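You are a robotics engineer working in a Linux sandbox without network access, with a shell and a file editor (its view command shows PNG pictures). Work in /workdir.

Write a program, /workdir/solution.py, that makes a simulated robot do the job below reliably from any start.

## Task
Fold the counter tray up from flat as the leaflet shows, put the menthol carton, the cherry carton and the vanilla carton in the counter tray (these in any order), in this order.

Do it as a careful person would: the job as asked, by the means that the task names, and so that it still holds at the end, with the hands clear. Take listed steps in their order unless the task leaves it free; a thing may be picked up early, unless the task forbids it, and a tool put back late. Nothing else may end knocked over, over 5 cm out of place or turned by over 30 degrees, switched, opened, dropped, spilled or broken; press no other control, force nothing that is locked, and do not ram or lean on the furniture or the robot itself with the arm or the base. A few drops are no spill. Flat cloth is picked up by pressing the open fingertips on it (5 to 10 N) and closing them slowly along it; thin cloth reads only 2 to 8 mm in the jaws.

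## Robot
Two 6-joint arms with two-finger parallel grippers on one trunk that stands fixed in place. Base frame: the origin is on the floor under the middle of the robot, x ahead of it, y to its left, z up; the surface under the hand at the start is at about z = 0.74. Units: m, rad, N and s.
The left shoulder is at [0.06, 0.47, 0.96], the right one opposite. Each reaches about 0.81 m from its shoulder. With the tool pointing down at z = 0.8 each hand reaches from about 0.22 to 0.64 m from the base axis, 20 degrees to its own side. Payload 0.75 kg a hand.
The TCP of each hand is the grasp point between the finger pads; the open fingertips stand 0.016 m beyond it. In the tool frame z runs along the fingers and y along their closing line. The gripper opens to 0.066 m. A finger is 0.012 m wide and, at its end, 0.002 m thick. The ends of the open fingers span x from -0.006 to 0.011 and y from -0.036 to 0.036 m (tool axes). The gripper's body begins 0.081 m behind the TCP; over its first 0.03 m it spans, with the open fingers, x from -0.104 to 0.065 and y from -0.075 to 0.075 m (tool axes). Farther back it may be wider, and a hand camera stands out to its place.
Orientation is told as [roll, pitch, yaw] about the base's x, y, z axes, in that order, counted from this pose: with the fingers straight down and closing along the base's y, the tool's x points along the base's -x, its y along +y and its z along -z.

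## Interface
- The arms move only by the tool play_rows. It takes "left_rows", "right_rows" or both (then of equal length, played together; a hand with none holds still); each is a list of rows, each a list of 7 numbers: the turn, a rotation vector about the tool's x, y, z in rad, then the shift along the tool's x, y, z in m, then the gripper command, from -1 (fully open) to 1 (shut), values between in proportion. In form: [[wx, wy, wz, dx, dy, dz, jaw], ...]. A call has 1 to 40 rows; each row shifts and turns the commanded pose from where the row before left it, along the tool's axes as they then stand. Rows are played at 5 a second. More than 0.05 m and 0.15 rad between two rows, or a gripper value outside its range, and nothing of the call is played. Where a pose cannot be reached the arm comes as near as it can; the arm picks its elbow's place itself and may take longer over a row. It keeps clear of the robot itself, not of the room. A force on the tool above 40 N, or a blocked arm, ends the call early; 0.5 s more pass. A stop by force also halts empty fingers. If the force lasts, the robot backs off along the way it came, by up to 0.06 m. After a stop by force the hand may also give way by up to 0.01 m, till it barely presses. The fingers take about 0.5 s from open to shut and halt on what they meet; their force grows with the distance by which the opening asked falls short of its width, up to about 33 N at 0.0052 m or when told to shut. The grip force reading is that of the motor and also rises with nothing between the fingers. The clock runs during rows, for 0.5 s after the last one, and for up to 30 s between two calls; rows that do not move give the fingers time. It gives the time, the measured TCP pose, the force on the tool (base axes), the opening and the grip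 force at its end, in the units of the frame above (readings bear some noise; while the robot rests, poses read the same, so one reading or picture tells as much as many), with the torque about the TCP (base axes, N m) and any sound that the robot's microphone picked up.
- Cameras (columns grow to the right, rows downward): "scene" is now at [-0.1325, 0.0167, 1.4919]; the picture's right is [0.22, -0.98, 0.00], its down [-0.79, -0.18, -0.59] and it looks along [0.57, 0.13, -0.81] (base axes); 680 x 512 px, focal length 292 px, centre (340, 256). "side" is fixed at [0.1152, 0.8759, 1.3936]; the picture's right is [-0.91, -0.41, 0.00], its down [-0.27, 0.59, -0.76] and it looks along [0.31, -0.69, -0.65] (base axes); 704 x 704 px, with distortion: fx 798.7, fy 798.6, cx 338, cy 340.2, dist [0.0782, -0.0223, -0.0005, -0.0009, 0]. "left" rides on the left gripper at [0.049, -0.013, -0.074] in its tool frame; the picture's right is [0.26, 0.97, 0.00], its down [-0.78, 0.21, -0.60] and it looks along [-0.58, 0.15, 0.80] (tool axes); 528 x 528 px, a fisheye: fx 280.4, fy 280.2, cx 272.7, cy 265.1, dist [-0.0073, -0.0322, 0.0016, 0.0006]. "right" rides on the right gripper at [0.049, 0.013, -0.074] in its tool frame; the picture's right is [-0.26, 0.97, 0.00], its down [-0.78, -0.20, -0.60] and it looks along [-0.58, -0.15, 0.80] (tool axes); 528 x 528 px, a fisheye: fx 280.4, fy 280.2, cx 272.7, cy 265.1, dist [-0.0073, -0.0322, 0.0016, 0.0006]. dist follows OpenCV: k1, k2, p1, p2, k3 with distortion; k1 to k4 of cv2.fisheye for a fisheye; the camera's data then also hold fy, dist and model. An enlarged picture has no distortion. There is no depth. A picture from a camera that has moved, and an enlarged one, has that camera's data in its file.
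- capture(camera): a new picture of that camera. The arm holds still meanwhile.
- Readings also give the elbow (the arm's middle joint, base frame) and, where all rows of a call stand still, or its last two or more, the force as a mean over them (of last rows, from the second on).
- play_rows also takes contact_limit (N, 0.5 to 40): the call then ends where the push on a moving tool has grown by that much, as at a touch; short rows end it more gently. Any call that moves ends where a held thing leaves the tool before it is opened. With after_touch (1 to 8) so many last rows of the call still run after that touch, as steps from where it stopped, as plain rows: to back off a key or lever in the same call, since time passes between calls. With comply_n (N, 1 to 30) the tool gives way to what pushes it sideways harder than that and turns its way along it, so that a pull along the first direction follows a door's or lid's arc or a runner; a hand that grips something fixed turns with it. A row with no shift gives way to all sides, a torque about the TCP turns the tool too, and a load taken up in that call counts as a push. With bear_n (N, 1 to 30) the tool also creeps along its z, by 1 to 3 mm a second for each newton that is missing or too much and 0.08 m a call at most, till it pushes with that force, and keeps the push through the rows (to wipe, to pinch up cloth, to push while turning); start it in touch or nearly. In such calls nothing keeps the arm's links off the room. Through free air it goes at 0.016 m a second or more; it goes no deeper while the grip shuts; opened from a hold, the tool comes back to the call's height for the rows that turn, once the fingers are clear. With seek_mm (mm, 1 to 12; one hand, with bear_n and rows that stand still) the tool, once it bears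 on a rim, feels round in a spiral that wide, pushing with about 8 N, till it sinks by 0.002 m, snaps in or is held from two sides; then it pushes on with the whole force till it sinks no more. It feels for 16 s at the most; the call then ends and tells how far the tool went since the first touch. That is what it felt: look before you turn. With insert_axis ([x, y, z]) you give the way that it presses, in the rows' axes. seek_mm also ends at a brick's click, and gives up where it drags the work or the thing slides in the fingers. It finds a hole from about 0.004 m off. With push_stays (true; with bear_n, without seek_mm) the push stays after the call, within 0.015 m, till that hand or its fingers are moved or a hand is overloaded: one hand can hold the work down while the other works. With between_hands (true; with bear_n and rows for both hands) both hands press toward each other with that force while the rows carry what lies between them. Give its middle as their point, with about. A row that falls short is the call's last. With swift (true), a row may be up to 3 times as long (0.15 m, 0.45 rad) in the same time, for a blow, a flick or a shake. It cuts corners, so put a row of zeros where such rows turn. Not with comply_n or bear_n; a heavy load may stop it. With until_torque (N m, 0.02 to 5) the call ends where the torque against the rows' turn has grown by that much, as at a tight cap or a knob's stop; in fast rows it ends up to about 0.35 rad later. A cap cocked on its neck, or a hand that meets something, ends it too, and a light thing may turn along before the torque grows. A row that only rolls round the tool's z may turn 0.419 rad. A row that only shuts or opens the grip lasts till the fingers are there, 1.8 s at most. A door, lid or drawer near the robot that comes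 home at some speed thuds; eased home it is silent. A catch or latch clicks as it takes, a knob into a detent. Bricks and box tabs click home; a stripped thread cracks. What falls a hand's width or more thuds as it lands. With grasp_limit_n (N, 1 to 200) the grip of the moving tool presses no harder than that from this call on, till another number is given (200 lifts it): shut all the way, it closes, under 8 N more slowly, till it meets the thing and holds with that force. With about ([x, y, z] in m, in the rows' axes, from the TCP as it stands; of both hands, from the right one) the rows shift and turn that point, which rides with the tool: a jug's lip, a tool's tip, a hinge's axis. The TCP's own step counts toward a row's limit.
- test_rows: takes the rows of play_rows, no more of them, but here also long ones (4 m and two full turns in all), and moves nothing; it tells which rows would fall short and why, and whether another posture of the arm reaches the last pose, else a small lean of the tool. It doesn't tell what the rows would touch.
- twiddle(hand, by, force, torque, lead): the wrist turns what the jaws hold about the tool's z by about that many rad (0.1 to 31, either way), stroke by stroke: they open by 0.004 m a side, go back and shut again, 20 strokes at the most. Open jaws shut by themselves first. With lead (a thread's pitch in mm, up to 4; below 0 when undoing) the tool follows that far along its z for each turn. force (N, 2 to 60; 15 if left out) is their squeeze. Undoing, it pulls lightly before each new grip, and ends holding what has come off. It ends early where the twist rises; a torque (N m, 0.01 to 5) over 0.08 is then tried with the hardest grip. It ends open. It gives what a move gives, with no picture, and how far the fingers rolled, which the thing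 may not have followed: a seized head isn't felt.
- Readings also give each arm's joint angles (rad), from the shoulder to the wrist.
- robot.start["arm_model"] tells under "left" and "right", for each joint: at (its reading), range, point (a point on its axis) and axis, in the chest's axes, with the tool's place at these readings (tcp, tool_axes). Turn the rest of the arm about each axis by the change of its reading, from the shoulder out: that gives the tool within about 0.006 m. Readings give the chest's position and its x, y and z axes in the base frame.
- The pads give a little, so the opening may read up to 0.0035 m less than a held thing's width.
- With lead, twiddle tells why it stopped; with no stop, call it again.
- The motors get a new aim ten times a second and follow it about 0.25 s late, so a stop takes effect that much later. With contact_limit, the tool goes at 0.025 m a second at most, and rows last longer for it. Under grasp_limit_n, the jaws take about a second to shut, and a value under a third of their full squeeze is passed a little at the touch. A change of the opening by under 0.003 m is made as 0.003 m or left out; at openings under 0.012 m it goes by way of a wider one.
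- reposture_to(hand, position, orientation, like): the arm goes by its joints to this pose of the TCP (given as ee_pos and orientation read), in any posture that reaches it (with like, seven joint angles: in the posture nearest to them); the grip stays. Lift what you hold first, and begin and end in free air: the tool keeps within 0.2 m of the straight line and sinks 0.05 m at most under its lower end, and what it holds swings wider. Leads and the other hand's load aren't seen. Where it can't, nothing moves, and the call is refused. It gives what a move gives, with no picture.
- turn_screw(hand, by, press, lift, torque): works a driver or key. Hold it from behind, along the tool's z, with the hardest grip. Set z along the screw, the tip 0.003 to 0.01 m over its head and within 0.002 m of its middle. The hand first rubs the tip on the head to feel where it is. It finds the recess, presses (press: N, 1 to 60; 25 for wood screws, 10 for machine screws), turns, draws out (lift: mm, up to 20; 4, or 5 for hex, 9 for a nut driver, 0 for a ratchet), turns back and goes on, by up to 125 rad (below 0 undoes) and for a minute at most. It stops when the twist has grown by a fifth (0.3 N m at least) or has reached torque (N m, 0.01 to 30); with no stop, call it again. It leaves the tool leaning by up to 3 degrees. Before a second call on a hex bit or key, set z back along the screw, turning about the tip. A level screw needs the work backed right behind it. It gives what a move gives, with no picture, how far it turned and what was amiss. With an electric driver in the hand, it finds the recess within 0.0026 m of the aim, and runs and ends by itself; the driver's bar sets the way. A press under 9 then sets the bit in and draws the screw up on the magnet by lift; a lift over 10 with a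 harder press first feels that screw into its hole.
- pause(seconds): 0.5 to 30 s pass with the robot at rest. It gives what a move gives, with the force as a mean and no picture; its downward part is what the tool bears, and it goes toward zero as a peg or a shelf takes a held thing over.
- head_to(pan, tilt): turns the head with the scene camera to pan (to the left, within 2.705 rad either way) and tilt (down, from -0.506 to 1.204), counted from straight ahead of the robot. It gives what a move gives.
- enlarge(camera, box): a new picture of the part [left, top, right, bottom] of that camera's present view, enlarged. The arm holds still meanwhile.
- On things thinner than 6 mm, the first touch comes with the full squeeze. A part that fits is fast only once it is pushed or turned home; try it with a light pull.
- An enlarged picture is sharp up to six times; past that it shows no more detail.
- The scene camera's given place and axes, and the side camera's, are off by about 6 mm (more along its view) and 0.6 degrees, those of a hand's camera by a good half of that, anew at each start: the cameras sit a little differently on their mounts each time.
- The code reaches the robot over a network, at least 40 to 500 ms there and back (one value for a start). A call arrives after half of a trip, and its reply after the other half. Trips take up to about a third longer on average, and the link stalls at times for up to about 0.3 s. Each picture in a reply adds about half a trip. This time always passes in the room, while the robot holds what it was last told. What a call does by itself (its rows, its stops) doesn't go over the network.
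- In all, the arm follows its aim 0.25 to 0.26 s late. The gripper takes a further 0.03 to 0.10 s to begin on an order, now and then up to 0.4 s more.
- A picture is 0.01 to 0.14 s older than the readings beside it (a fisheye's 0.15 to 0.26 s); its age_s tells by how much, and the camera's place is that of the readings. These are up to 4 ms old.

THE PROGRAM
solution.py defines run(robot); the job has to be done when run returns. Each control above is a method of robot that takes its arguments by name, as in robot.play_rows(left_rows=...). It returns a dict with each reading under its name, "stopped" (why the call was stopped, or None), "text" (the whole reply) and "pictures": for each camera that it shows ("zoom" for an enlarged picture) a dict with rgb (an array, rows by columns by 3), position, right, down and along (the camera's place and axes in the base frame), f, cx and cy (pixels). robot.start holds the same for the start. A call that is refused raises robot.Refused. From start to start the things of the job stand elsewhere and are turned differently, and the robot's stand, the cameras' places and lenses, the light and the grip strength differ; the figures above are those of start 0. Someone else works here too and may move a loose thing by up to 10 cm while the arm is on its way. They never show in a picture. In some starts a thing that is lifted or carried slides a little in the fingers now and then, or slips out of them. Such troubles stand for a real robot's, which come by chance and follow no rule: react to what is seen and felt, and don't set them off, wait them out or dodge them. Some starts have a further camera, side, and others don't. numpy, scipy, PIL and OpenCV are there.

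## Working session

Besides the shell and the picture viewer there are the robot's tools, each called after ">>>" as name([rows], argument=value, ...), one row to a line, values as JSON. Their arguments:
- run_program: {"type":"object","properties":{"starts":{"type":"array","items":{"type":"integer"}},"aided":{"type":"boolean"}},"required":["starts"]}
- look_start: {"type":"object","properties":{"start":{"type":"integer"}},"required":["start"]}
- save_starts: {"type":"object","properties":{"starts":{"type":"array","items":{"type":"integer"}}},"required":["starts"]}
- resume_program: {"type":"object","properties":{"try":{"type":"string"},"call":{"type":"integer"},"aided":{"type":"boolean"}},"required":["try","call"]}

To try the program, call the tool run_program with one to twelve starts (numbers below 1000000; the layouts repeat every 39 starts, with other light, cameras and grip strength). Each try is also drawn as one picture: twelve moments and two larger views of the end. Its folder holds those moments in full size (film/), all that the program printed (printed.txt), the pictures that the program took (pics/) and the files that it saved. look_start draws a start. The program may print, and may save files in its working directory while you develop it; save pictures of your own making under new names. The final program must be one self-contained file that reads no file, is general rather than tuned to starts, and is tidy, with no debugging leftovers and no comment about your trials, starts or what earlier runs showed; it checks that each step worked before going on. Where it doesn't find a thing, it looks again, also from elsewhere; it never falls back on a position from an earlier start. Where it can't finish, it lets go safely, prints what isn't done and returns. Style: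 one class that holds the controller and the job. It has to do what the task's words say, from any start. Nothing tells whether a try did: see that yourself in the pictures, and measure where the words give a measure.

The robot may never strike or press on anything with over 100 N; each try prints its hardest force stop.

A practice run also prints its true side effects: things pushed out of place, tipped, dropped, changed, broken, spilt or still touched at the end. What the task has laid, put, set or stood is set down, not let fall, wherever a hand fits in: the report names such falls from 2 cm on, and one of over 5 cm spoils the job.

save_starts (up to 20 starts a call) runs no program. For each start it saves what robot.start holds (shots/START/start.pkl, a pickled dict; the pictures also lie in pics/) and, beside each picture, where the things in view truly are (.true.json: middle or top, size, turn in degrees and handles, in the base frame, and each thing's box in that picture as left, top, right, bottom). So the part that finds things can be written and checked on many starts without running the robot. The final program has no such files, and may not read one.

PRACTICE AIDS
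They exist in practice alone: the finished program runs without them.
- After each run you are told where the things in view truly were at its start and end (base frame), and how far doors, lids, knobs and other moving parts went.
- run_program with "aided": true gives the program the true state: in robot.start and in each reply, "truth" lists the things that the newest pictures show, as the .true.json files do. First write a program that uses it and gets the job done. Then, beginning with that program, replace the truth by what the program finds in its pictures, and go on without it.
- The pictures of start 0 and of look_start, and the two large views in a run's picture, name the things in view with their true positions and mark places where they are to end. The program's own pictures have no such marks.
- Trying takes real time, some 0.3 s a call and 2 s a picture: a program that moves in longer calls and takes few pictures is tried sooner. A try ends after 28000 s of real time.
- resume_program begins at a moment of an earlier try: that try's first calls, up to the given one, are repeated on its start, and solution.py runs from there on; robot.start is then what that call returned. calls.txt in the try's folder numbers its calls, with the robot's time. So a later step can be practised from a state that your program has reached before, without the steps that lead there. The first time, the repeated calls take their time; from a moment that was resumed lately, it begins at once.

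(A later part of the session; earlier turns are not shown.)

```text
truly, parts that move: counter tray right wall top turns from 90 (shut) to 0 (open) degrees: 0 at the start, -0.6 to 99 on the way, 91.4 at the end; counter tray right back ear turns from 90 (shut) to 0 (open) degrees: 0 at the start, -56.6 to 162.8 on the way, 89.5 at the end; counter tray right outer wall turns from 90 (shut) to 0 (open) degrees: 0 at the start, -1.5 to 90.5 on the way, 89.5 at the end; counter tray right inner wall turns from 90 (shut) to 0 (open) degrees: 0 at the start, -0.1 to 110 on the way, 87.8 at the end; counter tray right front ear turns from 90 (shut) to 0 (open) degrees: 0 at the start, -48.3 to 166.8 on the way, 89.5 at the end; counter tray left back ear turns from 90 (shut) to 0 (open) degrees: 0 at the start, -56.6 to 161.4 on the way, 89.5 at the end; counter tray back wall turns from 90 (shut) to 0 (open) degrees: 0 at the start, 0 to 154.7 on the way, 89.3 at the end; counter tray left outer wall turns from 90 (shut) to 0 (open) degrees: 0 at the start, -2.4 to 90.5 on the way, 89.5 at the end

start 120: the program ran to its end; ended at 997 s after 511 calls; force stops 0; side effects: none; picture: runs/107_start120/film.png
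truly, at the start (base frame, m): counter tray middle [0.397, 0.087, 0.741], turned 91.0 degrees; menthol carton middle [0.468, 0.365, 0.762], turned -32.0 degrees; counter tray inside top [0.393, 0.087, 0.743], turned 91.0 degrees; cherry carton middle [0.533, -0.284, 0.762], turned 166.0 degrees; vanilla carton middle [0.426, -0.271, 0.762], turned -174.0 degrees; counter tray back wall middle [0.308, 0.086, 0.741], turned to 0.0 degrees (shut 90.0, open 0.0); counter tray right back ear middle [0.307, 0.225, 0.741], turned to 0.0 degrees (shut 90.0, open 0.0); counter tray right outer wall middle [0.394, 0.23, 0.741], turned to 0.0 degrees (shut 90.0, open 0.0); counter tray right wall top middle [0.393, 0.26, 0.741], turned to 0.0 degrees (shut 90.0, open 0.0); counter tray left back ear middle [0.312, -0.054, 0.741], turned to 0.0 degrees (shut 90.0, open 0.0); counter tray left inner wall middle [0.4, -0.114, 0.741], turned to 0.0 degrees (shut 90.0, open 0.0); counter tray left wall top middle [0.4, -0.085, 0.741], turned to 0.0 degrees (shut 90.0, open 0.0); counter tray right inner wall middle [0.393, 0.289, 0.741], turned to 0.0 degrees (shut 90.0, open 0.0); counter tray left outer wall middle [0.399, -0.055, 0.741], turned to 0.0 degrees (shut 90.0, open 0.0); counter tray front wall middle [0.485, 0.089, 0.741], turned to 0.0 degrees (shut 90.0, open 0.0); counter tray right front ear middle [0.481, 0.228, 0.741], turned to 0.0 degrees (shut 90.0, open 0.0)
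truly, at the end (base frame, m): counter tray middle [0.404, -0.003, 0.741], turned 90.0 degrees; menthol carton middle [0.405, 0.063, 0.765], turned 179.0 degrees; counter tray inside top [0.4, -0.003, 0.743], turned 90.0 degrees; cherry carton middle [0.408, -0.068, 0.765], turned 0.0 degrees; vanilla carton middle [0.408, -0.003, 0.765], turned 180.0 degrees; counter tray left wall top middle [0.404, -0.116, 0.794], turned to 91.6 degrees (shut 90.0, open 0.0); counter tray right wall top middle [0.405, 0.11, 0.794], turned to 92.0 degrees (shut 90.0, open 0.0); counter tray left outer wall middle [0.404, -0.119, 0.768], turned to 89.5 degrees (shut 90.0, open 0.0); counter tray left back ear middle [0.369, -0.116, 0.767], turned to 89.5 degrees (shut 90.0, open 0.0); counter tray left inner wall middle [0.404, -0.112, 0.768], turned to 87.6 degrees (shut 90.0, open 0.0); counter tray right outer wall middle [0.405, 0.113, 0.768], turned to 89.5 degrees (shut 90.0, open 0.0); counter tray left front ear middle [0.439, -0.116, 0.767], turned to 89.5 degrees (shut 90.0, open 0.0); counter tray right back ear middle [0.37, 0.11, 0.767], turned to 89.5 degrees (shut 90.0, open 0.0); counter tray right inner wall middle [0.405, 0.106, 0.768], turned to 87.2 degrees (shut 90.0, open 0.0); counter tray right front ear middle [0.439, 0.109, 0.767], turned to 89.5 degrees (shut 90.0, open 0.0)
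truly, parts that move: counter tray back wall turns from 90 (shut) to 0 (open) degrees: 0 at the start, 0 to 156.7 on the way, 89.4 at the end; counter tray right back ear turns from 90 (shut) to 0 (open) degrees: 0 at the start, -64.1 to 160.7 on the way, 89.5 at the end; counter tray right outer wall turns from 90 (shut) to 0 (open) degrees: 0 at the start, -1.2 to 90.5 on the way, 89.5 at the end; counter tray right wall top turns from 90 (shut) to 0 (open) degrees: 0 at the start, -0.7 to 99.2 on the way, 92 at the end; counter tray left back ear turns from 90 (shut) to 0 (open) degrees: 0 at the start, -64.1 to 159.8 on the way, 89.5 at the end; counter tray left inner wall turns from 90 (shut) to 0 (open) degrees: 0 at the start, -0.1 to 110.4 on the way, 87.6 at the end; counter tray left wall top turns from 90 (shut) to 0 (open) degrees: 0 at the start, -0.5 to 99.5 on the way, 91.6 at the end; counter tray right inner wall turns from 90 (shut) to 0 (open) degrees: 0 at the start, -0.3 to 109.9 on the way, 87.2 at the end

start 121: the program ran to its end; ended at 1062 s after 568 calls; force stops 0; side effects: none; picture: runs/107_start121/film.png
truly, at the start (base frame, m): counter tray middle [0.373, -0.052, 0.741], turned -116.0 degrees; menthol carton middle [0.539, 0.321, 0.762], turned -3.0 degrees; counter tray inside top [0.376, -0.054, 0.743], turned -116.0 degrees; cherry carton middle [0.313, -0.359, 0.762], turned -147.0 degrees; vanilla carton middle [0.432, -0.252, 0.762], turned 65.0 degrees; counter tray right back ear middle [0.389, -0.216, 0.741], turned to 0.0 degrees (shut 90.0, open 0.0); counter tray right wall top middle [0.296, -0.207, 0.741], turned to 0.0 degrees (shut 90.0, open 0.0); counter tray right outer wall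 middle [0.31, -0.18, 0.741], turned to 0.0 degrees (shut 90.0, open 0.0); counter tray right inner wall middle [0.283, -0.233, 0.741], turned to 0.0 degrees (shut 90.0, open 0.0); counter tray right front ear middle [0.233, -0.139, 0.741], turned to 0.0 degrees (shut 90.0, open 0.0); counter tray back wall middle [0.452, -0.091, 0.741], turned to 0.0 degrees (shut 90.0, open 0.0); counter tray front wall middle [0.294, -0.013, 0.741], turned to 0.0 degrees (shut 90.0, open 0.0); counter tray left front ear middle [0.357, 0.112, 0.741], turned to 0.0 degrees (shut 90.0, open 0.0); counter tray left outer wall middle [0.436, 0.076, 0.741], turned to 0.0 degrees (shut 90.0, open 0.0); counter tray left wall top middle [0.449, 0.103, 0.741], turned to 0.0 degrees (shut 90.0, open 0.0); counter tray left inner wall middle [0.462, 0.129, 0.741], turned to 0.0 degrees (shut 90.0, open 0.0)
truly, at the end (base frame, m): counter tray middle [0.395, -0.006, 0.741], turned -91.0 degrees; menthol carton middle [0.396, 0.062, 0.765], turned -1.0 degrees; counter tray inside top [0.399, -0.006, 0.743], turned -91.0 degrees; cherry carton middle [0.394, -0.069, 0.765], turned 179.0 degrees; vanilla carton middle [0.395, -0.005, 0.765], turned 180.0 degrees; counter tray right wall top middle [0.393, -0.118, 0.794], turned to 92.4 degrees (shut 90.0, open 0.0); counter tray left wall top middle [0.397, 0.107, 0.794], turned to 91.1 degrees (shut 90.0, open 0.0); counter tray right outer wall middle [0.393, -0.122, 0.768], turned to 89.5 degrees (shut 90.0, open 0.0); counter tray right front ear middle [0.359, -0.118, 0.767], turned to 89.5 degrees (shut 90.0, open 0.0); counter tray right inner wall middle [0.393, -0.115, 0.768], turned to 86.9 degrees (shut 90.0, open 0.0); counter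 tray right back ear middle [0.428, -0.119, 0.767], turned to 89.5 degrees (shut 90.0, open 0.0); counter tray left outer wall middle [0.397, 0.11, 0.768], turned to 89.5 degrees (shut 90.0, open 0.0); counter tray left front ear middle [0.362, 0.107, 0.767], turned to 89.5 degrees (shut 90.0, open 0.0); counter tray left inner wall middle [0.396, 0.103, 0.768], turned to 88.1 degrees (shut 90.0, open 0.0); counter tray left back ear middle [0.431, 0.106, 0.767], turned to 89.5 degrees (shut 90.0, open 0.0)
truly, parts that move: counter tray right back ear turns from 90 (shut) to 0 (open) degrees: 0 at the start, -49.2 to 164 on the way, 89.5 at the end; counter tray right wall top turns from 90 (shut) to 0 (open) degrees: 0 at the start, -0.2 to 99.5 on the way, 92.4 at the end; counter tray right outer wall turns from 90 (shut) to 0 (open) degrees: 0 at the start, -2.7 to 90.5 on the way, 89.5 at the end; counter tray right inner wall turns from 90 (shut) to 0 (open) degrees: 0 at the start, 0 to 109.5 on the way, 86.9 at the end; counter tray right front ear turns from 90 (shut) to 0 (open) degrees: 0 at the start, -55.1 to 163.3 on the way, 89.5 at the end; counter tray back wall turns from 90 (shut) to 0 (open) degrees: 0 at the start, 0 to 152.7 on the way, 89.4 at the end; counter tray front wall turns from 90 (shut) to 0 (open) degrees: 0 at the start, 0 to 154 on the way, 89.4 at the end; counter tray left front ear turns from 90 (shut) to 0 (open) degrees: 0 at the start, -55.1 to 161.2 on the way, 89.5 at the end

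start 122: the program ran to its end; ended at 1188 s after 569 calls; force stops 0; side effects: none; picture: runs/107_start122/film.png
truly, at the start (base frame, m): counter tray middle [0.428, 0.083, 0.741], turned 90.0 degrees; menthol carton middle [0.563, 0.406, 0.762], turned 69.0 degrees; counter tray inside top [0.424, 0.083, 0.743], turned 90.0 degrees; cherry carton middle [0.547, -0.184, 0.762], turned -170.0 degrees; vanilla carton middle [0.656, -0.18, 0.762], turned -92.0 degrees; counter tray right back ear middle [0.342, 0.223, 0.741], turned to 0.0 degrees (shut 90.0, open 0.0); counter tray right outer wall middle [0.428, 0.225, 0.741], turned to 0.0 degrees (shut 90.0, open 0.0); counter tray right wall top middle [0.429, 0.255, 0.741], turned to 0.0 degrees (shut 90.0, open 0.0); counter tray right inner wall middle [0.429, 0.285, 0.741], turned to 0.0 degrees (shut 90.0, open 0.0); counter tray back wall middle [0.339, 0.083, 0.741], turned to 0.0 degrees (shut 90.0, open 0.0); counter tray right front ear middle [0.515, 0.222, 0.741], turned to 0.0 degrees (shut 90.0, open 0.0); counter tray left back ear middle [0.34, -0.056, 0.741], turned to 0.0 degrees (shut 90.0, open 0.0); counter tray left wall top middle [0.427, -0.089, 0.741], turned to 0.0 degrees (shut 90.0, open 0.0); counter tray front wall middle [0.516, 0.082, 0.741], turned to 0.0 degrees (shut 90.0, open 0.0); counter tray left outer wall middle [0.427, -0.06, 0.741], turned to 0.0 degrees (shut 90.0, open 0.0); counter tray left inner wall middle [0.426, -0.119, 0.741], turned to 0.0 degrees (shut 90.0, open 0.0)
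truly, at the end (base frame, m): counter tray middle [0.405, -0.007, 0.741], turned 89.0 degrees; menthol carton middle [0.407, 0.059, 0.765], turned -1.0 degrees; counter tray inside top [0.401, -0.007, 0.743], turned 89.0 degrees; cherry carton middle [0.404, -0.072, 0.765], turned 179.0 degrees; vanilla carton middle [0.408, -0.007, 0.765], turned -180.0 degrees; counter tray left wall top middle [0.403, -0.12, 0.794], turned to 90.6 degrees (shut 90.0, open 0.0); counter tray left outer wall middle [0.403, -0.124, 0.768], turned to 89.5 degrees (shut 90.0, open 0.0); counter tray left back ear middle [0.369, -0.12, 0.767], turned to 89.5 degrees (shut 90.0, open 0.0); counter tray left inner wall middle [0.403, -0.116, 0.768], turned to 88.6 degrees (shut 90.0, open 0.0); counter tray right wall top middle [0.406, 0.105, 0.794], turned to 91.2 degrees (shut 90.0, open 0.0); counter tray left front ear middle [0.438, -0.121, 0.767], turned to 89.5 degrees (shut 90.0, open 0.0); counter tray right outer wall middle [0.406, 0.109, 0.768], turned to 89.5 degrees (shut 90.0, open 0.0); counter tray right back ear middle [0.371, 0.106, 0.767], turned to 89.5 degrees (shut 90.0, open 0.0); counter tray right inner wall middle [0.406, 0.101, 0.768], turned to 88.0 degrees (shut 90.0, open 0.0); counter tray right front ear middle [0.44, 0.105, 0.767], turned to 89.5 degrees (shut 90.0, open 0.0)
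truly, parts that move: counter tray right back ear turns from 90 (shut) to 0 (open) degrees: 0 at the start, -55.3 to 160.6 on the way, 89.5 at the end; counter tray right outer wall turns from 90 (shut) to 0 (open) degrees: 0 at the start, -1.3 to 90.5 on the way, 89.5 at the end; counter tray right wall top turns from 90 (shut) to 0 (open) degrees: 0 at the start, -0.5 to 99.2 on the way, 91.2 at the end; counter tray right inner wall turns from 90 (shut) to 0 (open) degrees: 0 at the start, 0 to 111.9 on the way, 88 at the end; counter tray back wall turns from 90 (shut) to 0 (open) degrees: 0 at the start, 0 to 153.9 on the way, 89.4 at the end; counter tray right front ear turns from 90 (shut) to 0 (open) degrees: 0 at the start, -46.7 to 168 on the way, 89.5 at the end; counter tray left back ear turns from 90 (shut) to 0 (open) degrees: 0 at the start, -55.3 to 162.4 on the way, 89.5 at the end; counter tray left wall top turns from 90 (shut) to 0 (open) degrees: 0 at the start, -0.1 to 99.5 on the way, 90.6 at the end
put_in: the cherry carton is not where it was

start 123: the program ran to its end; ended at 1091 s after 564 calls; force stops 0; side effects: none; picture: runs/107_start123/film.png
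truly, at the start (base frame, m): counter tray middle [0.454, -0.076, 0.741], turned 70.0 degrees; menthol carton middle [0.392, 0.346, 0.762], turned 48.0 degrees; counter tray inside top [0.451, -0.075, 0.743], turned 70.0 degrees; cherry carton middle [0.474, -0.413, 0.762], turned -85.0 degrees; vanilla carton middle [0.557, -0.327, 0.762], turned 176.0 degrees; counter tray right back ear middle [0.421, 0.085, 0.741], turned to 0.0 degrees (shut 90.0, open 0.0); counter tray back wall middle [0.372, -0.045, 0.741], turned to 0.0 degrees (shut 90.0, open 0.0); counter tray left wall top middle [0.395, -0.238, 0.741], turned to 0.0 degrees (shut 90.0, open 0.0); counter tray left inner wall middle [0.385, -0.265, 0.741], turned to 0.0 degrees (shut 90.0, open 0.0); counter tray left outer wall middle [0.405, -0.21, 0.741], turned to 0.0 degrees (shut 90.0, open 0.0); counter tray left back ear middle [0.325, -0.177, 0.741], turned to 0.0 degrees (shut 90.0, open 0.0); counter tray right outer wall middle [0.504, 0.058, 0.741], turned to 0.0 degrees (shut 90.0, open 0.0); counter tray right wall top middle [0.514, 0.086, 0.741], turned to 0.0 degrees (shut 90.0, open 0.0); counter tray right inner wall middle [0.524, 0.113, 0.741], turned to 0.0 degrees (shut 90.0, open 0.0); counter tray left front ear middle [0.488, -0.237, 0.741], turned to 0.0 degrees (shut 90.0, open 0.0); counter tray right front ear middle [0.584, 0.025, 0.741], turned to 0.0 degrees (shut 90.0, open 0.0)
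truly, at the end (base frame, m): counter tray middle [0.385, -0.004, 0.741], turned 88.0 degrees; menthol carton middle [0.388, 0.062, 0.765], turned -2.0 degrees; counter tray inside top [0.381, -0.004, 0.743], turned 88.0 degrees; cherry carton middle [0.384, -0.069, 0.765], turned 178.0 degrees; vanilla carton middle [0.386, -0.005, 0.765], turned 178.0 degrees; counter tray left wall top middle [0.381, -0.117, 0.794], turned to 91.3 degrees (shut 90.0, open 0.0); counter tray right wall top middle [0.389, 0.109, 0.794], turned to 91.0 degrees (shut 90.0, open 0.0); counter tray left outer wall middle [0.381, -0.12, 0.768], turned to 89.5 degrees (shut 90.0, open 0.0); counter tray left back ear middle [0.347, -0.115, 0.767], turned to 89.5 degrees (shut 90.0, open 0.0); counter tray left front ear middle [0.416, -0.118, 0.767], turned to 89.5 degrees (shut 90.0, open 0.0); counter tray left inner wall middle [0.382, -0.113, 0.768], turned to 87.9 degrees (shut 90.0, open 0.0); counter tray right outer wall middle [0.389, 0.112, 0.768], turned to 89.5 degrees (shut 90.0, open 0.0); counter tray right back ear middle [0.355, 0.11, 0.767], turned to 89.5 degrees (shut 90.0, open 0.0); counter tray right inner wall middle [0.389, 0.105, 0.768], turned to 88.2 degrees (shut 90.0, open 0.0); counter tray right front ear middle [0.424, 0.107, 0.767], turned to 89.5 degrees (shut 90.0, open 0.0)
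truly, parts that move: counter tray right back ear turns from 90 (shut) to 0 (open) degrees: 0 at the start, -52.5 to 162.3 on the way, 89.5 at the end; counter tray back wall turns from 90 (shut) to 0 (open) degrees: 0 at the start, 0 to 153 on the way, 89.4 at the end; counter tray left wall top turns from 90 (shut) to 0 (open) degrees: 0 at the start, 0 to 99.6 on the way, 91.3 at the end; counter tray left inner wall turns from 90 (shut) to 0 (open) degrees: 0 at the start, 0 to 111.5 on the way, 87.9 at the end; counter tray left outer wall turns from 90 (shut) to 0 (open) degrees: 0 at the start, -2.2 to 90.5 on the way, 89.5 at the end; counter tray left back ear turns from 90 (shut) to 0 (open) degrees: 0 at the start, -52.5 to 162 on the way, 89.5 at the end; counter tray right outer wall turns from 90 (shut) to 0 (open) degrees: 0 at the start, -1.8 to 90.5 on the way, 89.5 at the end; counter tray right wall top turns from 90 (shut) to 0 (open) degrees: 0 at the start, -0.8 to 99.4 on the way, 91 at the end

start 124: the program ran to its end; ended at 1028 s after 563 calls; force stops 0; side effects: none; picture: runs/107_start124/film.png
truly, at the start (base frame, m): counter tray middle [0.414, -0.098, 0.741], turned -100.0 degrees; menthol carton middle [0.443, 0.253, 0.762], turned -43.0 degrees; counter tray inside top [0.418, -0.099, 0.743], turned -100.0 degrees; cherry carton middle [0.635, -0.367, 0.762], turned -59.0 degrees; vanilla carton middle [0.438, -0.375, 0.762], turned 141.0 degrees; counter tray right back ear middle [0.474, -0.251, 0.741], turned to 0.0 degrees (shut 90.0, open 0.0); counter tray right inner wall middle [0.378, -0.297, 0.741], turned to 0.0 degrees (shut 90.0, open 0.0); counter tray right wall top middle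 [0.383, -0.268, 0.741], turned to 0.0 degrees (shut 90.0, open 0.0); counter tray right outer wall middle [0.388, -0.238, 0.741], turned to 0.0 degrees (shut 90.0, open 0.0); counter tray left front ear middle [0.353, 0.055, 0.741], turned to 0.0 degrees (shut 90.0, open 0.0); counter tray left outer wall middle [0.439, 0.042, 0.741], turned to 0.0 degrees (shut 90.0, open 0.0); counter tray right front ear middle [0.304, -0.22, 0.741], turned to 0.0 degrees (shut 90.0, open 0.0); counter tray left wall top middle [0.444, 0.072, 0.741], turned to 0.0 degrees (shut 90.0, open 0.0); counter tray front wall middle [0.327, -0.083, 0.741], turned to 0.0 degrees (shut 90.0, open 0.0); counter tray left inner wall middle [0.449, 0.1, 0.741], turned to 0.0 degrees (shut 90.0, open 0.0); counter tray back wall middle [0.5, -0.114, 0.741], turned to 0.0 degrees (shut 90.0, open 0.0)
truly, at the end (base frame, m): counter tray middle [0.403, -0.002, 0.741], turned -93.0 degrees; menthol carton middle [0.407, 0.061, 0.765], turned 178.0 degrees; counter tray inside top [0.407, -0.002, 0.743], turned -93.0 degrees; cherry carton middle [0.398, -0.069, 0.765], turned -3.0 degrees; vanilla carton middle [0.401, -0.004, 0.765], turned 178.0 degrees; counter tray right wall top middle [0.397, -0.115, 0.794], turned to 91.4 degrees (shut 90.0, open 0.0); counter tray right outer wall middle [0.397, -0.118, 0.768], turned to 89.5 degrees (shut 90.0, open 0.0); counter tray right front ear middle [0.363, -0.113, 0.767], turned to 89.5 degrees (shut 90.0, open 0.0); counter tray right back ear middle [0.432, -0.116, 0.767], turned to 89.5 degrees (shut 90.0, open 0.0); counter tray right inner wall middle [0.398, -0.111, 0.768], turned to 87.8 degrees (shut 90.0, open 0.0); counter tray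 left wall top middle [0.408, 0.11, 0.795], turned to 90.1 degrees (shut 90.0, open 0.0); counter tray left front ear middle [0.373, 0.112, 0.767], turned to 89.5 degrees (shut 90.0, open 0.0); counter tray left outer wall middle [0.408, 0.114, 0.768], turned to 89.5 degrees (shut 90.0, open 0.0); counter tray left inner wall middle [0.408, 0.106, 0.768], turned to 89.1 degrees (shut 90.0, open 0.0); counter tray left back ear middle [0.443, 0.109, 0.767], turned to 89.5 degrees (shut 90.0, open 0.0)
truly, parts that move: counter tray right back ear turns from 90 (shut) to 0 (open) degrees: 0 at the start, -40.3 to 167.8 on the way, 89.5 at the end; counter tray right inner wall turns from 90 (shut) to 0 (open) degrees: 0 at the start, 0 to 110.9 on the way, 87.8 at the end; counter tray right wall top turns from 90 (shut) to 0 (open) degrees: 0 at the start, 0 to 99.5 on the way, 91.4 at the end; counter tray right outer wall turns from 90 (shut) to 0 (open) degrees: 0 at the start, -1.5 to 90.5 on the way, 89.5 at the end; counter tray left front ear turns from 90 (shut) to 0 (open) degrees: 0 at the start, -65 to 165.2 on the way, 89.5 at the end; counter tray left outer wall turns from 90 (shut) to 0 (open) degrees: 0 at the start, -4.8 to 90.5 on the way, 89.5 at the end; counter tray right front ear turns from 90 (shut) to 0 (open) degrees: 0 at the start, -65 to 158.9 on the way, 89.5 at the end; counter tray left wall top turns from 90 (shut) to 0 (open) degrees: 0 at the start, -0.5 to 99.5 on the way, 90.1 at the end

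start 125: the program ran to its end; ended at 1246 s after 552 calls; force stops 1, the hardest at 40 N; side effects: none; picture: runs/107_start125/film.png
truly, at the start (base frame, m): counter tray middle [0.432, -0.061, 0.741], turned 103.0 degrees; menthol carton middle [0.498, 0.326, 0.762], turned 114.0 degrees; counter tray inside top [0.428, -0.062, 0.743], turned 103.0 degrees; cherry carton middle [0.34, -0.433, 0.762], turned -57.0 degrees; vanilla carton middle [0.443, -0.426, 0.762], turned -90.0 degrees; counter tray left inner wall middle [0.479, -0.257, 0.741], turned to 0.0 degrees (shut 90.0, open 0.0); counter tray left wall top middle [0.472, -0.228, 0.741], turned to 0.0 degrees (shut 90.0, open 0.0); counter tray left outer wall middle [0.465, -0.199, 0.741], turned to 0.0 degrees (shut 90.0, open 0.0); counter tray left back ear middle [0.38, -0.217, 0.741], turned to 0.0 degrees (shut 90.0, open 0.0); counter tray left front ear middle [0.549, -0.176, 0.741], turned to 0.0 degrees (shut 90.0, open 0.0); counter tray right back ear middle [0.315, 0.055, 0.741], turned to 0.0 degrees (shut 90.0, open 0.0); counter tray right outer wall middle [0.399, 0.078, 0.741], turned to 0.0 degrees (shut 90.0, open 0.0); counter tray right wall top middle [0.392, 0.107, 0.741], turned to 0.0 degrees (shut 90.0, open 0.0); counter tray right inner wall middle [0.385, 0.135, 0.741], turned to 0.0 degrees (shut 90.0, open 0.0); counter tray back wall middle [0.346, -0.081, 0.741], turned to 0.0 degrees (shut 90.0, open 0.0); counter tray leaflet middle [0.696, -0.12, 0.873], turned -94.0 degrees
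truly, at the end (base frame, m): counter tray middle [0.394, 0.006, 0.741], turned 89.0 degrees; menthol carton middle [0.397, 0.07, 0.765], turned -1.0 degrees; counter tray inside top [0.39, 0.006, 0.743], turned 89.0 degrees; cherry carton middle [0.397, -0.06, 0.765], turned 179.0 degrees; vanilla carton middle [0.396, 0.002, 0.765], turned 179.0 degrees; counter tray right wall top middle [0.395, 0.119, 0.794], turned to 90.8 degrees (shut 90.0, open 0.0); counter tray left wall top middle [0.393, -0.107, 0.794], turned to 91.1 degrees (shut 90.0, open 0.0); counter tray right outer wall middle [0.395, 0.122, 0.768], turned to 89.5 degrees (shut 90.0, open 0.0); counter tray right back ear middle [0.361, 0.119, 0.767], turned to 89.5 degrees (shut 90.0, open 0.0); counter tray left outer wall middle [0.393, -0.11, 0.768], turned to 89.5 degrees (shut 90.0, open 0.0); counter tray left back ear middle [0.358, -0.106, 0.767], turned to 89.5 degrees (shut 90.0, open 0.0); counter tray right inner wall middle [0.395, 0.115, 0.768], turned to 88.4 degrees (shut 90.0, open 0.0); counter tray left inner wall middle [0.393, -0.103, 0.768], turned to 88.1 degrees (shut 90.0, open 0.0); counter tray left front ear middle [0.427, -0.107, 0.767], turned to 89.5 degrees (shut 90.0, open 0.0); counter tray right front ear middle [0.43, 0.118, 0.767], turned to 89.5 degrees (shut 90.0, open 0.0)
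truly, parts that move: counter tray left inner wall turns from 90 (shut) to 0 (open) degrees: 0 at the start, -0.1 to 110 on the way, 88.1 at the end; counter tray left wall top turns from 90 (shut) to 0 (open) degrees: 0 at the start, -0.2 to 99.4 on the way, 91.1 at the end; counter tray left outer wall turns from 90 (shut) to 0 (open) degrees: 0 at the start, -2.7 to 90.5 on the way, 89.5 at the end; counter tray left back ear turns from 90 (shut) to 0 (open) degrees: 0 at the start, -51 to 158.2 on the way, 89.5 at the end; counter tray left front ear turns from 90 (shut) to 0 (open) degrees: 0 at the start, -39.7 to 171 on the way, 89.5 at the end; counter tray right back ear turns from 90 (shut) to 0 (open) degrees: 0 at the start, -51 to 161.1 on the way, 89.5 at the end; counter tray right outer wall turns from 90 (shut) to 0 (open) degrees: 0 at the start, -3 to 90.5 on the way, 89.5 at the end; counter tray right wall top turns from 90 (shut) to 0 (open) degrees: 0 at the start, -0.8 to 99.4 on the way, 90.8 at the end
scoop_wall: the move was stopped (stopped in row 21 (right hand): the force on the tool passed its limit at 40 N (the readings are from after the stop); the commanded pose is now the measured one)

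start 126: the program ran to its end; ended at 1078 s after 574 calls; force stops 0; side effects: none; picture: runs/107_start126/film.png
truly, at the start (base frame, m): counter tray middle [0.369, -0.022, 0.741], turned -112.0 degrees; menthol carton middle [0.416, 0.26, 0.762], turned -6.0 degrees; counter tray inside top [0.373, -0.023, 0.743], turned -112.0 degrees; cherry carton middle [0.524, -0.283, 0.762], turned -21.0 degrees; vanilla carton middle [0.312, -0.308, 0.762], turned -29.0 degrees; counter tray left front ear middle [0.339, 0.14, 0.741], turned to 0.0 degrees (shut 90.0, open 0.0); counter tray front wall middle [0.287, 0.011, 0.741], turned to 0.0 degrees (shut 90.0, open 0.0); counter tray left outer wall middle [0.421, 0.111, 0.741], turned to 0.0 degrees (shut 90.0, open 0.0); counter tray left wall top middle [0.432, 0.138, 0.741], turned to 0.0 degrees (shut 90.0, open 0.0); counter tray left inner wall middle [0.443, 0.166, 0.741], turned to 0.0 degrees (shut 90.0, open 0.0); counter tray left back ear middle [0.501, 0.076, 0.741], turned to 0.0 degrees (shut 90.0, open 0.0); counter tray back wall middle [0.451, -0.054, 0.741], turned to 0.0 degrees (shut 90.0, open 0.0); counter tray right outer wall middle [0.316, -0.154, 0.741], turned to 0.0 degrees (shut 90.0, open 0.0); counter tray right wall top middle [0.305, -0.182, 0.741], turned to 0.0 degrees (shut 90.0, open 0.0); counter tray right inner wall middle [0.295, -0.209, 0.741], turned to 0.0 degrees (shut 90.0, open 0.0); counter tray right front ear middle [0.237, -0.12, 0.741], turned to 0.0 degrees (shut 90.0, open 0.0)
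truly, at the end (base frame, m): counter tray middle [0.382, -0.013, 0.741], turned -93.0 degrees; menthol carton middle [0.387, 0.055, 0.765], turned 177.0 degrees; counter tray inside top [0.386, -0.013, 0.743], turned -93.0 degrees; cherry carton middle [0.378, -0.077, 0.765], turned 178.0 degrees; vanilla carton middle [0.381, -0.013, 0.765], turned -3.0 degrees; counter tray right wall top middle [0.376, -0.126, 0.795], turned to 89.2 degrees (shut 90.0, open 0.0); counter tray right outer wall middle [0.376, -0.129, 0.768], turned to 89.5 degrees (shut 90.0, open 0.0); counter tray right back ear middle [0.411, -0.127, 0.767], turned to 89.5 degrees (shut 90.0, open 0.0); counter tray right inner wall middle [0.377, -0.122, 0.769], turned to 90.0 degrees (shut 90.0, open 0.0); counter tray left wall top middle [0.387, 0.1, 0.795], turned to 88.5 degrees (shut 90.0, open 0.0); counter tray left outer wall middle [0.387, 0.103, 0.768], turned to 89.5 degrees (shut 90.0, open 0.0); counter tray left front ear middle [0.352, 0.101, 0.767], turned to 89.5 degrees (shut 90.0, open 0.0); counter tray left inner wall middle [0.387, 0.096, 0.769], turned to 90.7 degrees (shut 90.0, open 0.0); counter tray left back ear middle [0.422, 0.098, 0.767], turned to 89.5 degrees (shut 90.0, open 0.0)
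truly, parts that move: counter tray left front ear turns from 90 (shut) to 0 (open) degrees: 0 at the start, -59.3 to 161 on the way, 89.5 at the end; counter tray front wall turns from 90 (shut) to 0 (open) degrees: 0 at the start, 0 to 155.5 on the way, 89.4 at the end; counter tray left outer wall turns from 90 (shut) to 0 (open) degrees: 0 at the start, -1.6 to 90.5 on the way, 89.5 at the end; counter tray left wall top turns from 90 (shut) to 0 (open) degrees: 0 at the start, -0.8 to 99 on the way, 88.5 at the end; counter tray left inner wall turns from 90 (shut) to 0 (open) degrees: 0 at the start, -0.4 to 110.4 on the way, 90.7 at the end; counter tray left back ear turns from 90 (shut) to 0 (open) degrees: 0 at the start, -40.3 to 165.2 on the way, 89.5 at the end; counter tray back wall turns from 90 (shut) to 0 (open) degrees: 0 at the start, 0 to 150.4 on the way, 89.3 at the end; counter tray right outer wall turns from 90 (shut) to 0 (open) degrees: 0 at the start, -2.6 to 90.5 on the way, 89.5 at the end

start 127: the program ran to its end; ended at 1130 s after 574 calls; force stops 0; side effects: none; picture: runs/107_start127/film.png
truly, at the start (base frame, m): counter tray middle [0.465, -0.06, 0.741], turned 115.0 degrees; menthol carton middle [0.502, 0.412, 0.762], turned -85.0 degrees; counter tray inside top [0.461, -0.062, 0.743], turned 115.0 degrees; cherry carton middle [0.627, -0.285, 0.762], turned -143.0 degrees; vanilla carton middle [0.483, -0.341, 0.762], turned -174.0 degrees; counter tray left back ear middle [0.446, -0.223, 0.741], turned to 0.0 degrees (shut 90.0, open 0.0); counter tray back wall middle [0.385, -0.098, 0.741], turned to 0.0 degrees (shut 90.0, open 0.0); counter tray left outer wall middle [0.526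, -0.189, 0.741], turned to 0.0 degrees (shut 90.0, open 0.0); counter tray left wall top middle [0.539, -0.216, 0.741], turned to 0.0 degrees (shut 90.0, open 0.0); counter tray right inner wall middle [0.378, 0.122, 0.741], turned to 0.0 degrees (shut 90.0, open 0.0); counter tray right wall top middle [0.391, 0.096, 0.741], turned to 0.0 degrees (shut 90.0, open 0.0); counter tray right back ear middle [0.327, 0.029, 0.741], turned to 0.0 degrees (shut 90.0, open 0.0); counter tray right outer wall middle [0.404, 0.069, 0.741], turned to 0.0 degrees (shut 90.0, open 0.0); counter tray left inner wall middle [0.551, -0.242, 0.741], turned to 0.0 degrees (shut 90.0, open 0.0); counter tray right front ear middle [0.483, 0.103, 0.741], turned to 0.0 degrees (shut 90.0, open 0.0); counter tray left front ear middle [0.603, -0.149, 0.741], turned to 0.0 degrees (shut 90.0, open 0.0)
truly, at the end (base frame, m): counter tray middle [0.387, -0.005, 0.741], turned 90.0 degrees; menthol carton middle [0.389, 0.059, 0.765], turned -179.0 degrees; counter tray inside top [0.383, -0.005, 0.743], turned 90.0 degrees; cherry carton middle [0.391, -0.071, 0.765], turned 179.0 degrees; vanilla carton middle [0.387, -0.005, 0.765], turned 180.0 degrees; counter tray left wall top middle [0.387, -0.117, 0.794], turned to 92.2 degrees (shut 90.0, open 0.0); counter tray left outer wall middle [0.387, -0.121, 0.768], turned to 89.5 degrees (shut 90.0, open 0.0); counter tray left back ear middle [0.352, -0.117, 0.767], turned to 89.5 degrees (shut 90.0, open 0.0); counter tray right wall top middle [0.387, 0.108, 0.794], turned to 91.7 degrees (shut 90.0, open 0.0); counter tray left inner wall middle [0.387, -0.113, 0.768], turned to 87.0 degrees (shut 90.0, open 0.0); counter tray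 left front ear middle [0.421, -0.117, 0.767], turned to 89.5 degrees (shut 90.0, open 0.0); counter tray right outer wall middle [0.387, 0.112, 0.768], turned to 89.5 degrees (shut 90.0, open 0.0); counter tray right back ear middle [0.353, 0.108, 0.767], turned to 89.5 degrees (shut 90.0, open 0.0); counter tray right inner wall middle [0.387, 0.104, 0.768], turned to 87.5 degrees (shut 90.0, open 0.0)
truly, parts that move: counter tray left back ear turns from 90 (shut) to 0 (open) degrees: 0 at the start, -57.1 to 160.1 on the way, 89.5 at the end; counter tray back wall turns from 90 (shut) to 0 (open) degrees: 0 at the start, 0 to 154.8 on the way, 89.3 at the end; counter tray left outer wall turns from 90 (shut) to 0 (open) degrees: 0 at the start, -2.5 to 90.5 on the way, 89.5 at the end; counter tray left wall top turns from 90 (shut) to 0 (open) degrees: 0 at the start, -0.1 to 99.4 on the way, 92.2 at the end; counter tray right inner wall turns from 90 (shut) to 0 (open) degrees: 0 at the start, -0.3 to 110.2 on the way, 87.5 at the end; counter tray right wall top turns from 90 (shut) to 0 (open) degrees: 0 at the start, -0.7 to 99.1 on the way, 91.7 at the end; counter tray right back ear turns from 90 (shut) to 0 (open) degrees: 0 at the start, -57.1 to 162.7 on the way, 89.5 at the end; counter tray right outer wall turns from 90 (shut) to 0 (open) degrees: 0 at the start, -3.3 to 90.5 on the way, 89.5 at the end
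put_in: the menthol carton is not held well

start 128: the program ran to its end; ended at 1168 s after 625 calls; force stops 1, the hardest at 40 N; side effects: none; picture: runs/107_start128/film.png
truly, at the start (base frame, m): counter tray middle [0.532, 0.048, 0.741], turned 86.0 degrees; menthol carton middle [0.61, 0.35, 0.762], turned -54.0 degrees; counter tray inside top [0.528, 0.048, 0.743], turned 86.0 degrees; cherry carton middle [0.426, -0.292, 0.762], turned -79.0 degrees; vanilla carton middle [0.327, -0.181, 0.762], turned 29.0 degrees; counter tray back wall middle [0.444, 0.055, 0.741], turned to 0.0 degrees (shut 90.0, open 0.0); counter tray right back ear middle [0.456, 0.194, 0.741], turned to 0.0 degrees (shut 90.0, open 0.0); counter tray left back ear middle [0.436, -0.085, 0.741], turned to 0.0 degrees (shut 90.0, open 0.0); counter tray left inner wall middle [0.518, -0.153, 0.741], turned to 0.0 degrees (shut 90.0, open 0.0); counter tray left wall top middle [0.52, -0.124, 0.741], turned to 0.0 degrees (shut 90.0, open 0.0); counter tray right outer wall middle [0.543, 0.19, 0.741], turned to 0.0 degrees (shut 90.0, open 0.0); counter tray left outer wall middle [0.522, -0.094, 0.741], turned to 0.0 degrees (shut 90.0, open 0.0); counter tray right wall top middle [0.545, 0.22, 0.741], turned to 0.0 degrees (shut 90.0, open 0.0); counter tray right inner wall middle [0.547, 0.249, 0.741], turned to 0.0 degrees (shut 90.0, open 0.0); counter tray front wall middle [0.62, 0.042, 0.741], turned to 0.0 degrees (shut 90.0, open 0.0); counter tray right front ear middle [0.629, 0.181, 0.741], turned to 0.0 degrees (shut 90.0, open 0.0)
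truly, at the end (base frame, m): counter tray middle [0.389, -0.009, 0.741], turned 89.0 degrees; menthol carton middle [0.387, 0.057, 0.765], turned 179.0 degrees; counter tray inside top [0.385, -0.009, 0.743], turned 89.0 degrees; cherry carton middle [0.389, -0.073, 0.765], turned 180.0 degrees; vanilla carton middle [0.39, -0.009, 0.765], turned -178.0 degrees; counter tray left wall top middle [0.387, -0.122, 0.794], turned to 90.7 degrees (shut 90.0, open 0.0); counter tray left outer wall middle [0.387, -0.125, 0.768], turned to 89.5 degrees (shut 90.0, open 0.0); counter tray right wall top middle [0.39, 0.103, 0.794], turned to 90.9 degrees (shut 90.0, open 0.0); counter tray left back ear middle [0.352, -0.121, 0.767], turned to 89.5 degrees (shut 90.0, open 0.0); counter tray left inner wall middle [0.387, -0.118, 0.768], turned to 88.6 degrees (shut 90.0, open 0.0); counter tray left front ear middle [0.421, -0.122, 0.767], turned to 89.5 degrees (shut 90.0, open 0.0); counter tray right outer wall middle [0.391, 0.107, 0.768], turned to 89.5 degrees (shut 90.0, open 0.0); counter tray right back ear middle [0.356, 0.104, 0.767], turned to 89.5 degrees (shut 90.0, open 0.0); counter tray right inner wall middle [0.39, 0.1, 0.768], turned to 88.3 degrees (shut 90.0, open 0.0); counter tray right front ear middle [0.425, 0.103, 0.767], turned to 89.5 degrees (shut 90.0, open 0.0)
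truly, parts that move: counter tray back wall turns from 90 (shut) to 0 (open) degrees: 0 at the start, 0 to 156.8 on the way, 89.4 at the end; counter tray right back ear turns from 90 (shut) to 0 (open) degrees: 0 at the start, -64.3 to 162.7 on the way, 89.5 at the end; counter tray left back ear turns from 90 (shut) to 0 (open) degrees: 0 at the start, -64.3 to 164.2 on the way, 89.5 at the end; counter tray left inner wall turns from 90 (shut) to 0 (open) degrees: 0 at the start, 0 to 111.4 on the way, 88.6 at the end; counter tray left wall top turns from 90 (shut) to 0 (open) degrees: 0 at the start, 0 to 99.7 on the way, 90.7 at the end; counter tray right outer wall turns from 90 (shut) to 0 (open) degrees: 0 at the start, -1.1 to 90.5 on the way, 89.5 at the end; counter tray left outer wall turns from 90 (shut) to 0 (open) degrees: 0 at the start, -3.9 to 90.5 on the way, 89.5 at the end; counter tray right wall top turns from 90 (shut) to 0 (open) degrees: 0 at the start, -0.8 to 99.4 on the way, 90.9 at the end
roll_end: the move was stopped (stopped in row 5 (left hand): the force on the tool passed its limit at 40 N (the readings are from after the stop); the commanded pose is now the measured one)
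put_in: the move was stopped (stopped in row 14 (right hand): the held thing left the tool; the commanded pose is now the measured one)
```

View /workdir/runs/107_start128/film.png

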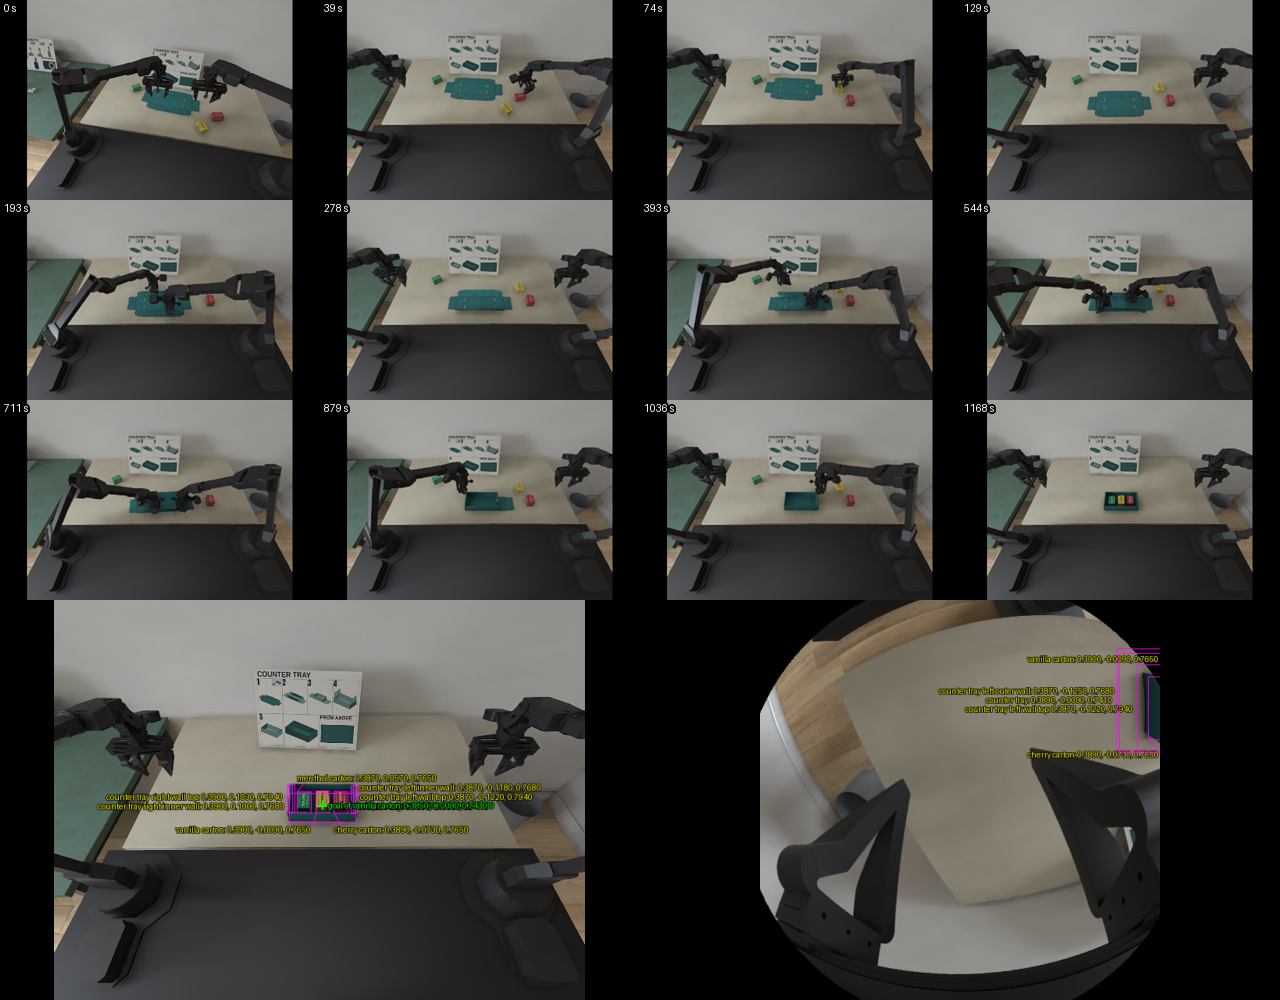

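View /workdir/runs/107_start126/film.png

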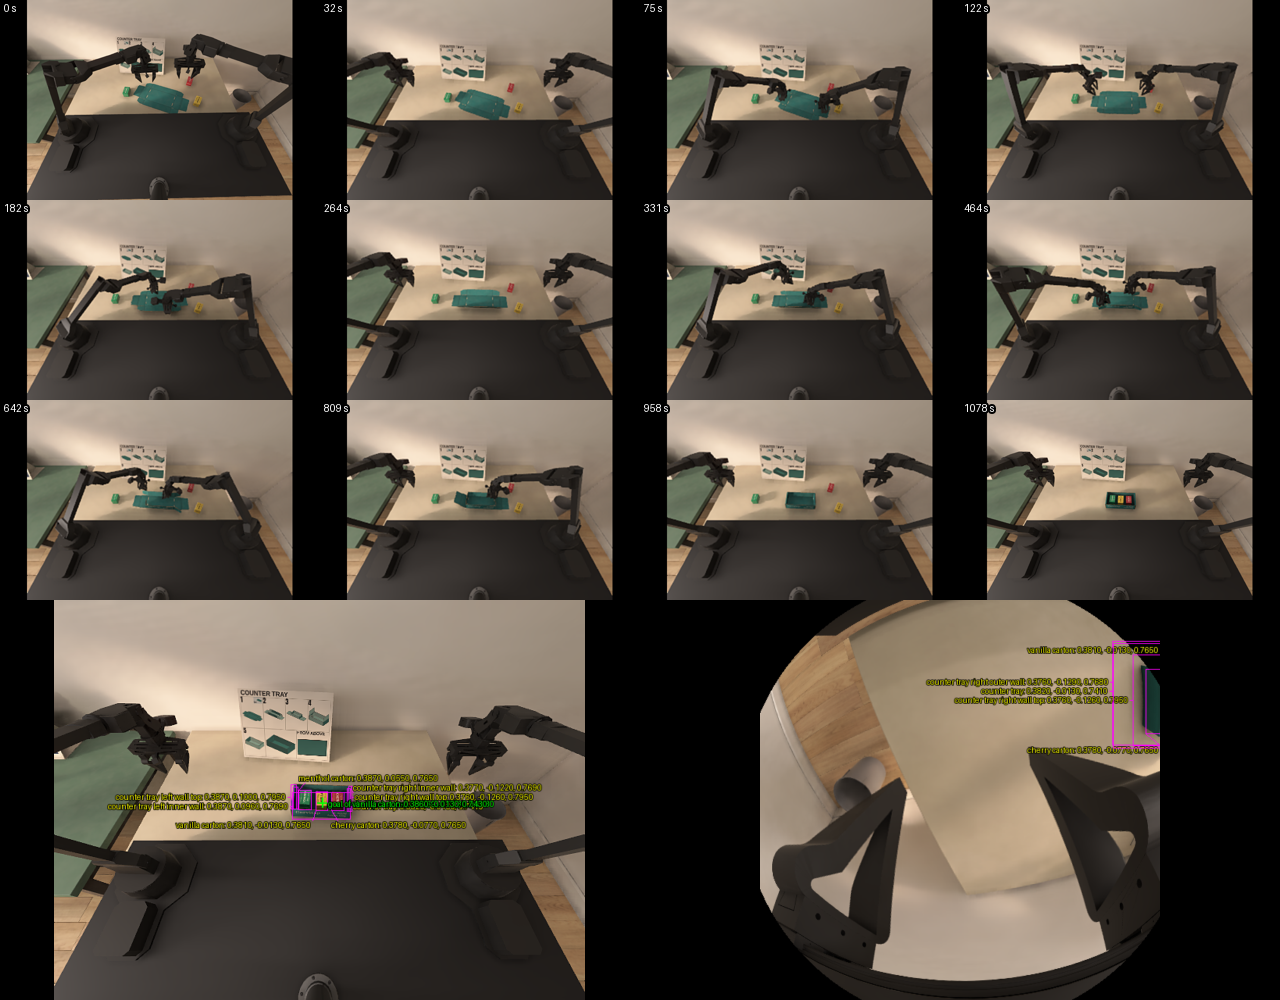

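```bash
cd /workdir; cp solution.py final_107.py; rm -rf src_107; cp -r src src_107; ls runs/107_start128; grep -n -i "click\|stopp\|thud" runs/107_start128/calls.txt | cut -c1-200 | head; head -c 600 runs/107_start128/calls.txt
```

```text
calls.txt
film
film.png
pics
printed.txt
solution.py
1 0.8 s reposture_to
2 1.7 s reposture_to
3 2.9 s head_to
4 3.0 s capture
5 6.4 s play_rows
6 7.2 s reposture_to
7 8.0 s reposture_to
8 8.1 s enlarge
9 8.7 s enlarge
10 12.2 s play_rows
11 12.3 s capture
12 12.6 s capture
13 15.4 s play_rows
14 15.5 s capture
15 15.7 s capture
16 19.7 s play_rows
17 19.8 s capture
18 20.1 s capture
19 25.2 s play_rows
20 25.3 s capture
21 25.6 s capture
22 29.1 s play_rows
23 29.9 s reposture_to
24 30.7 s reposture_to
25 30.9 s enlarge
26 32.3 s play_rows
27 33.1 s reposture_to
28 33.9 s reposture_to
29 34.0 s enlarge
30 34.3 s enlarge
31 38.5 s play_rows
32 3
```

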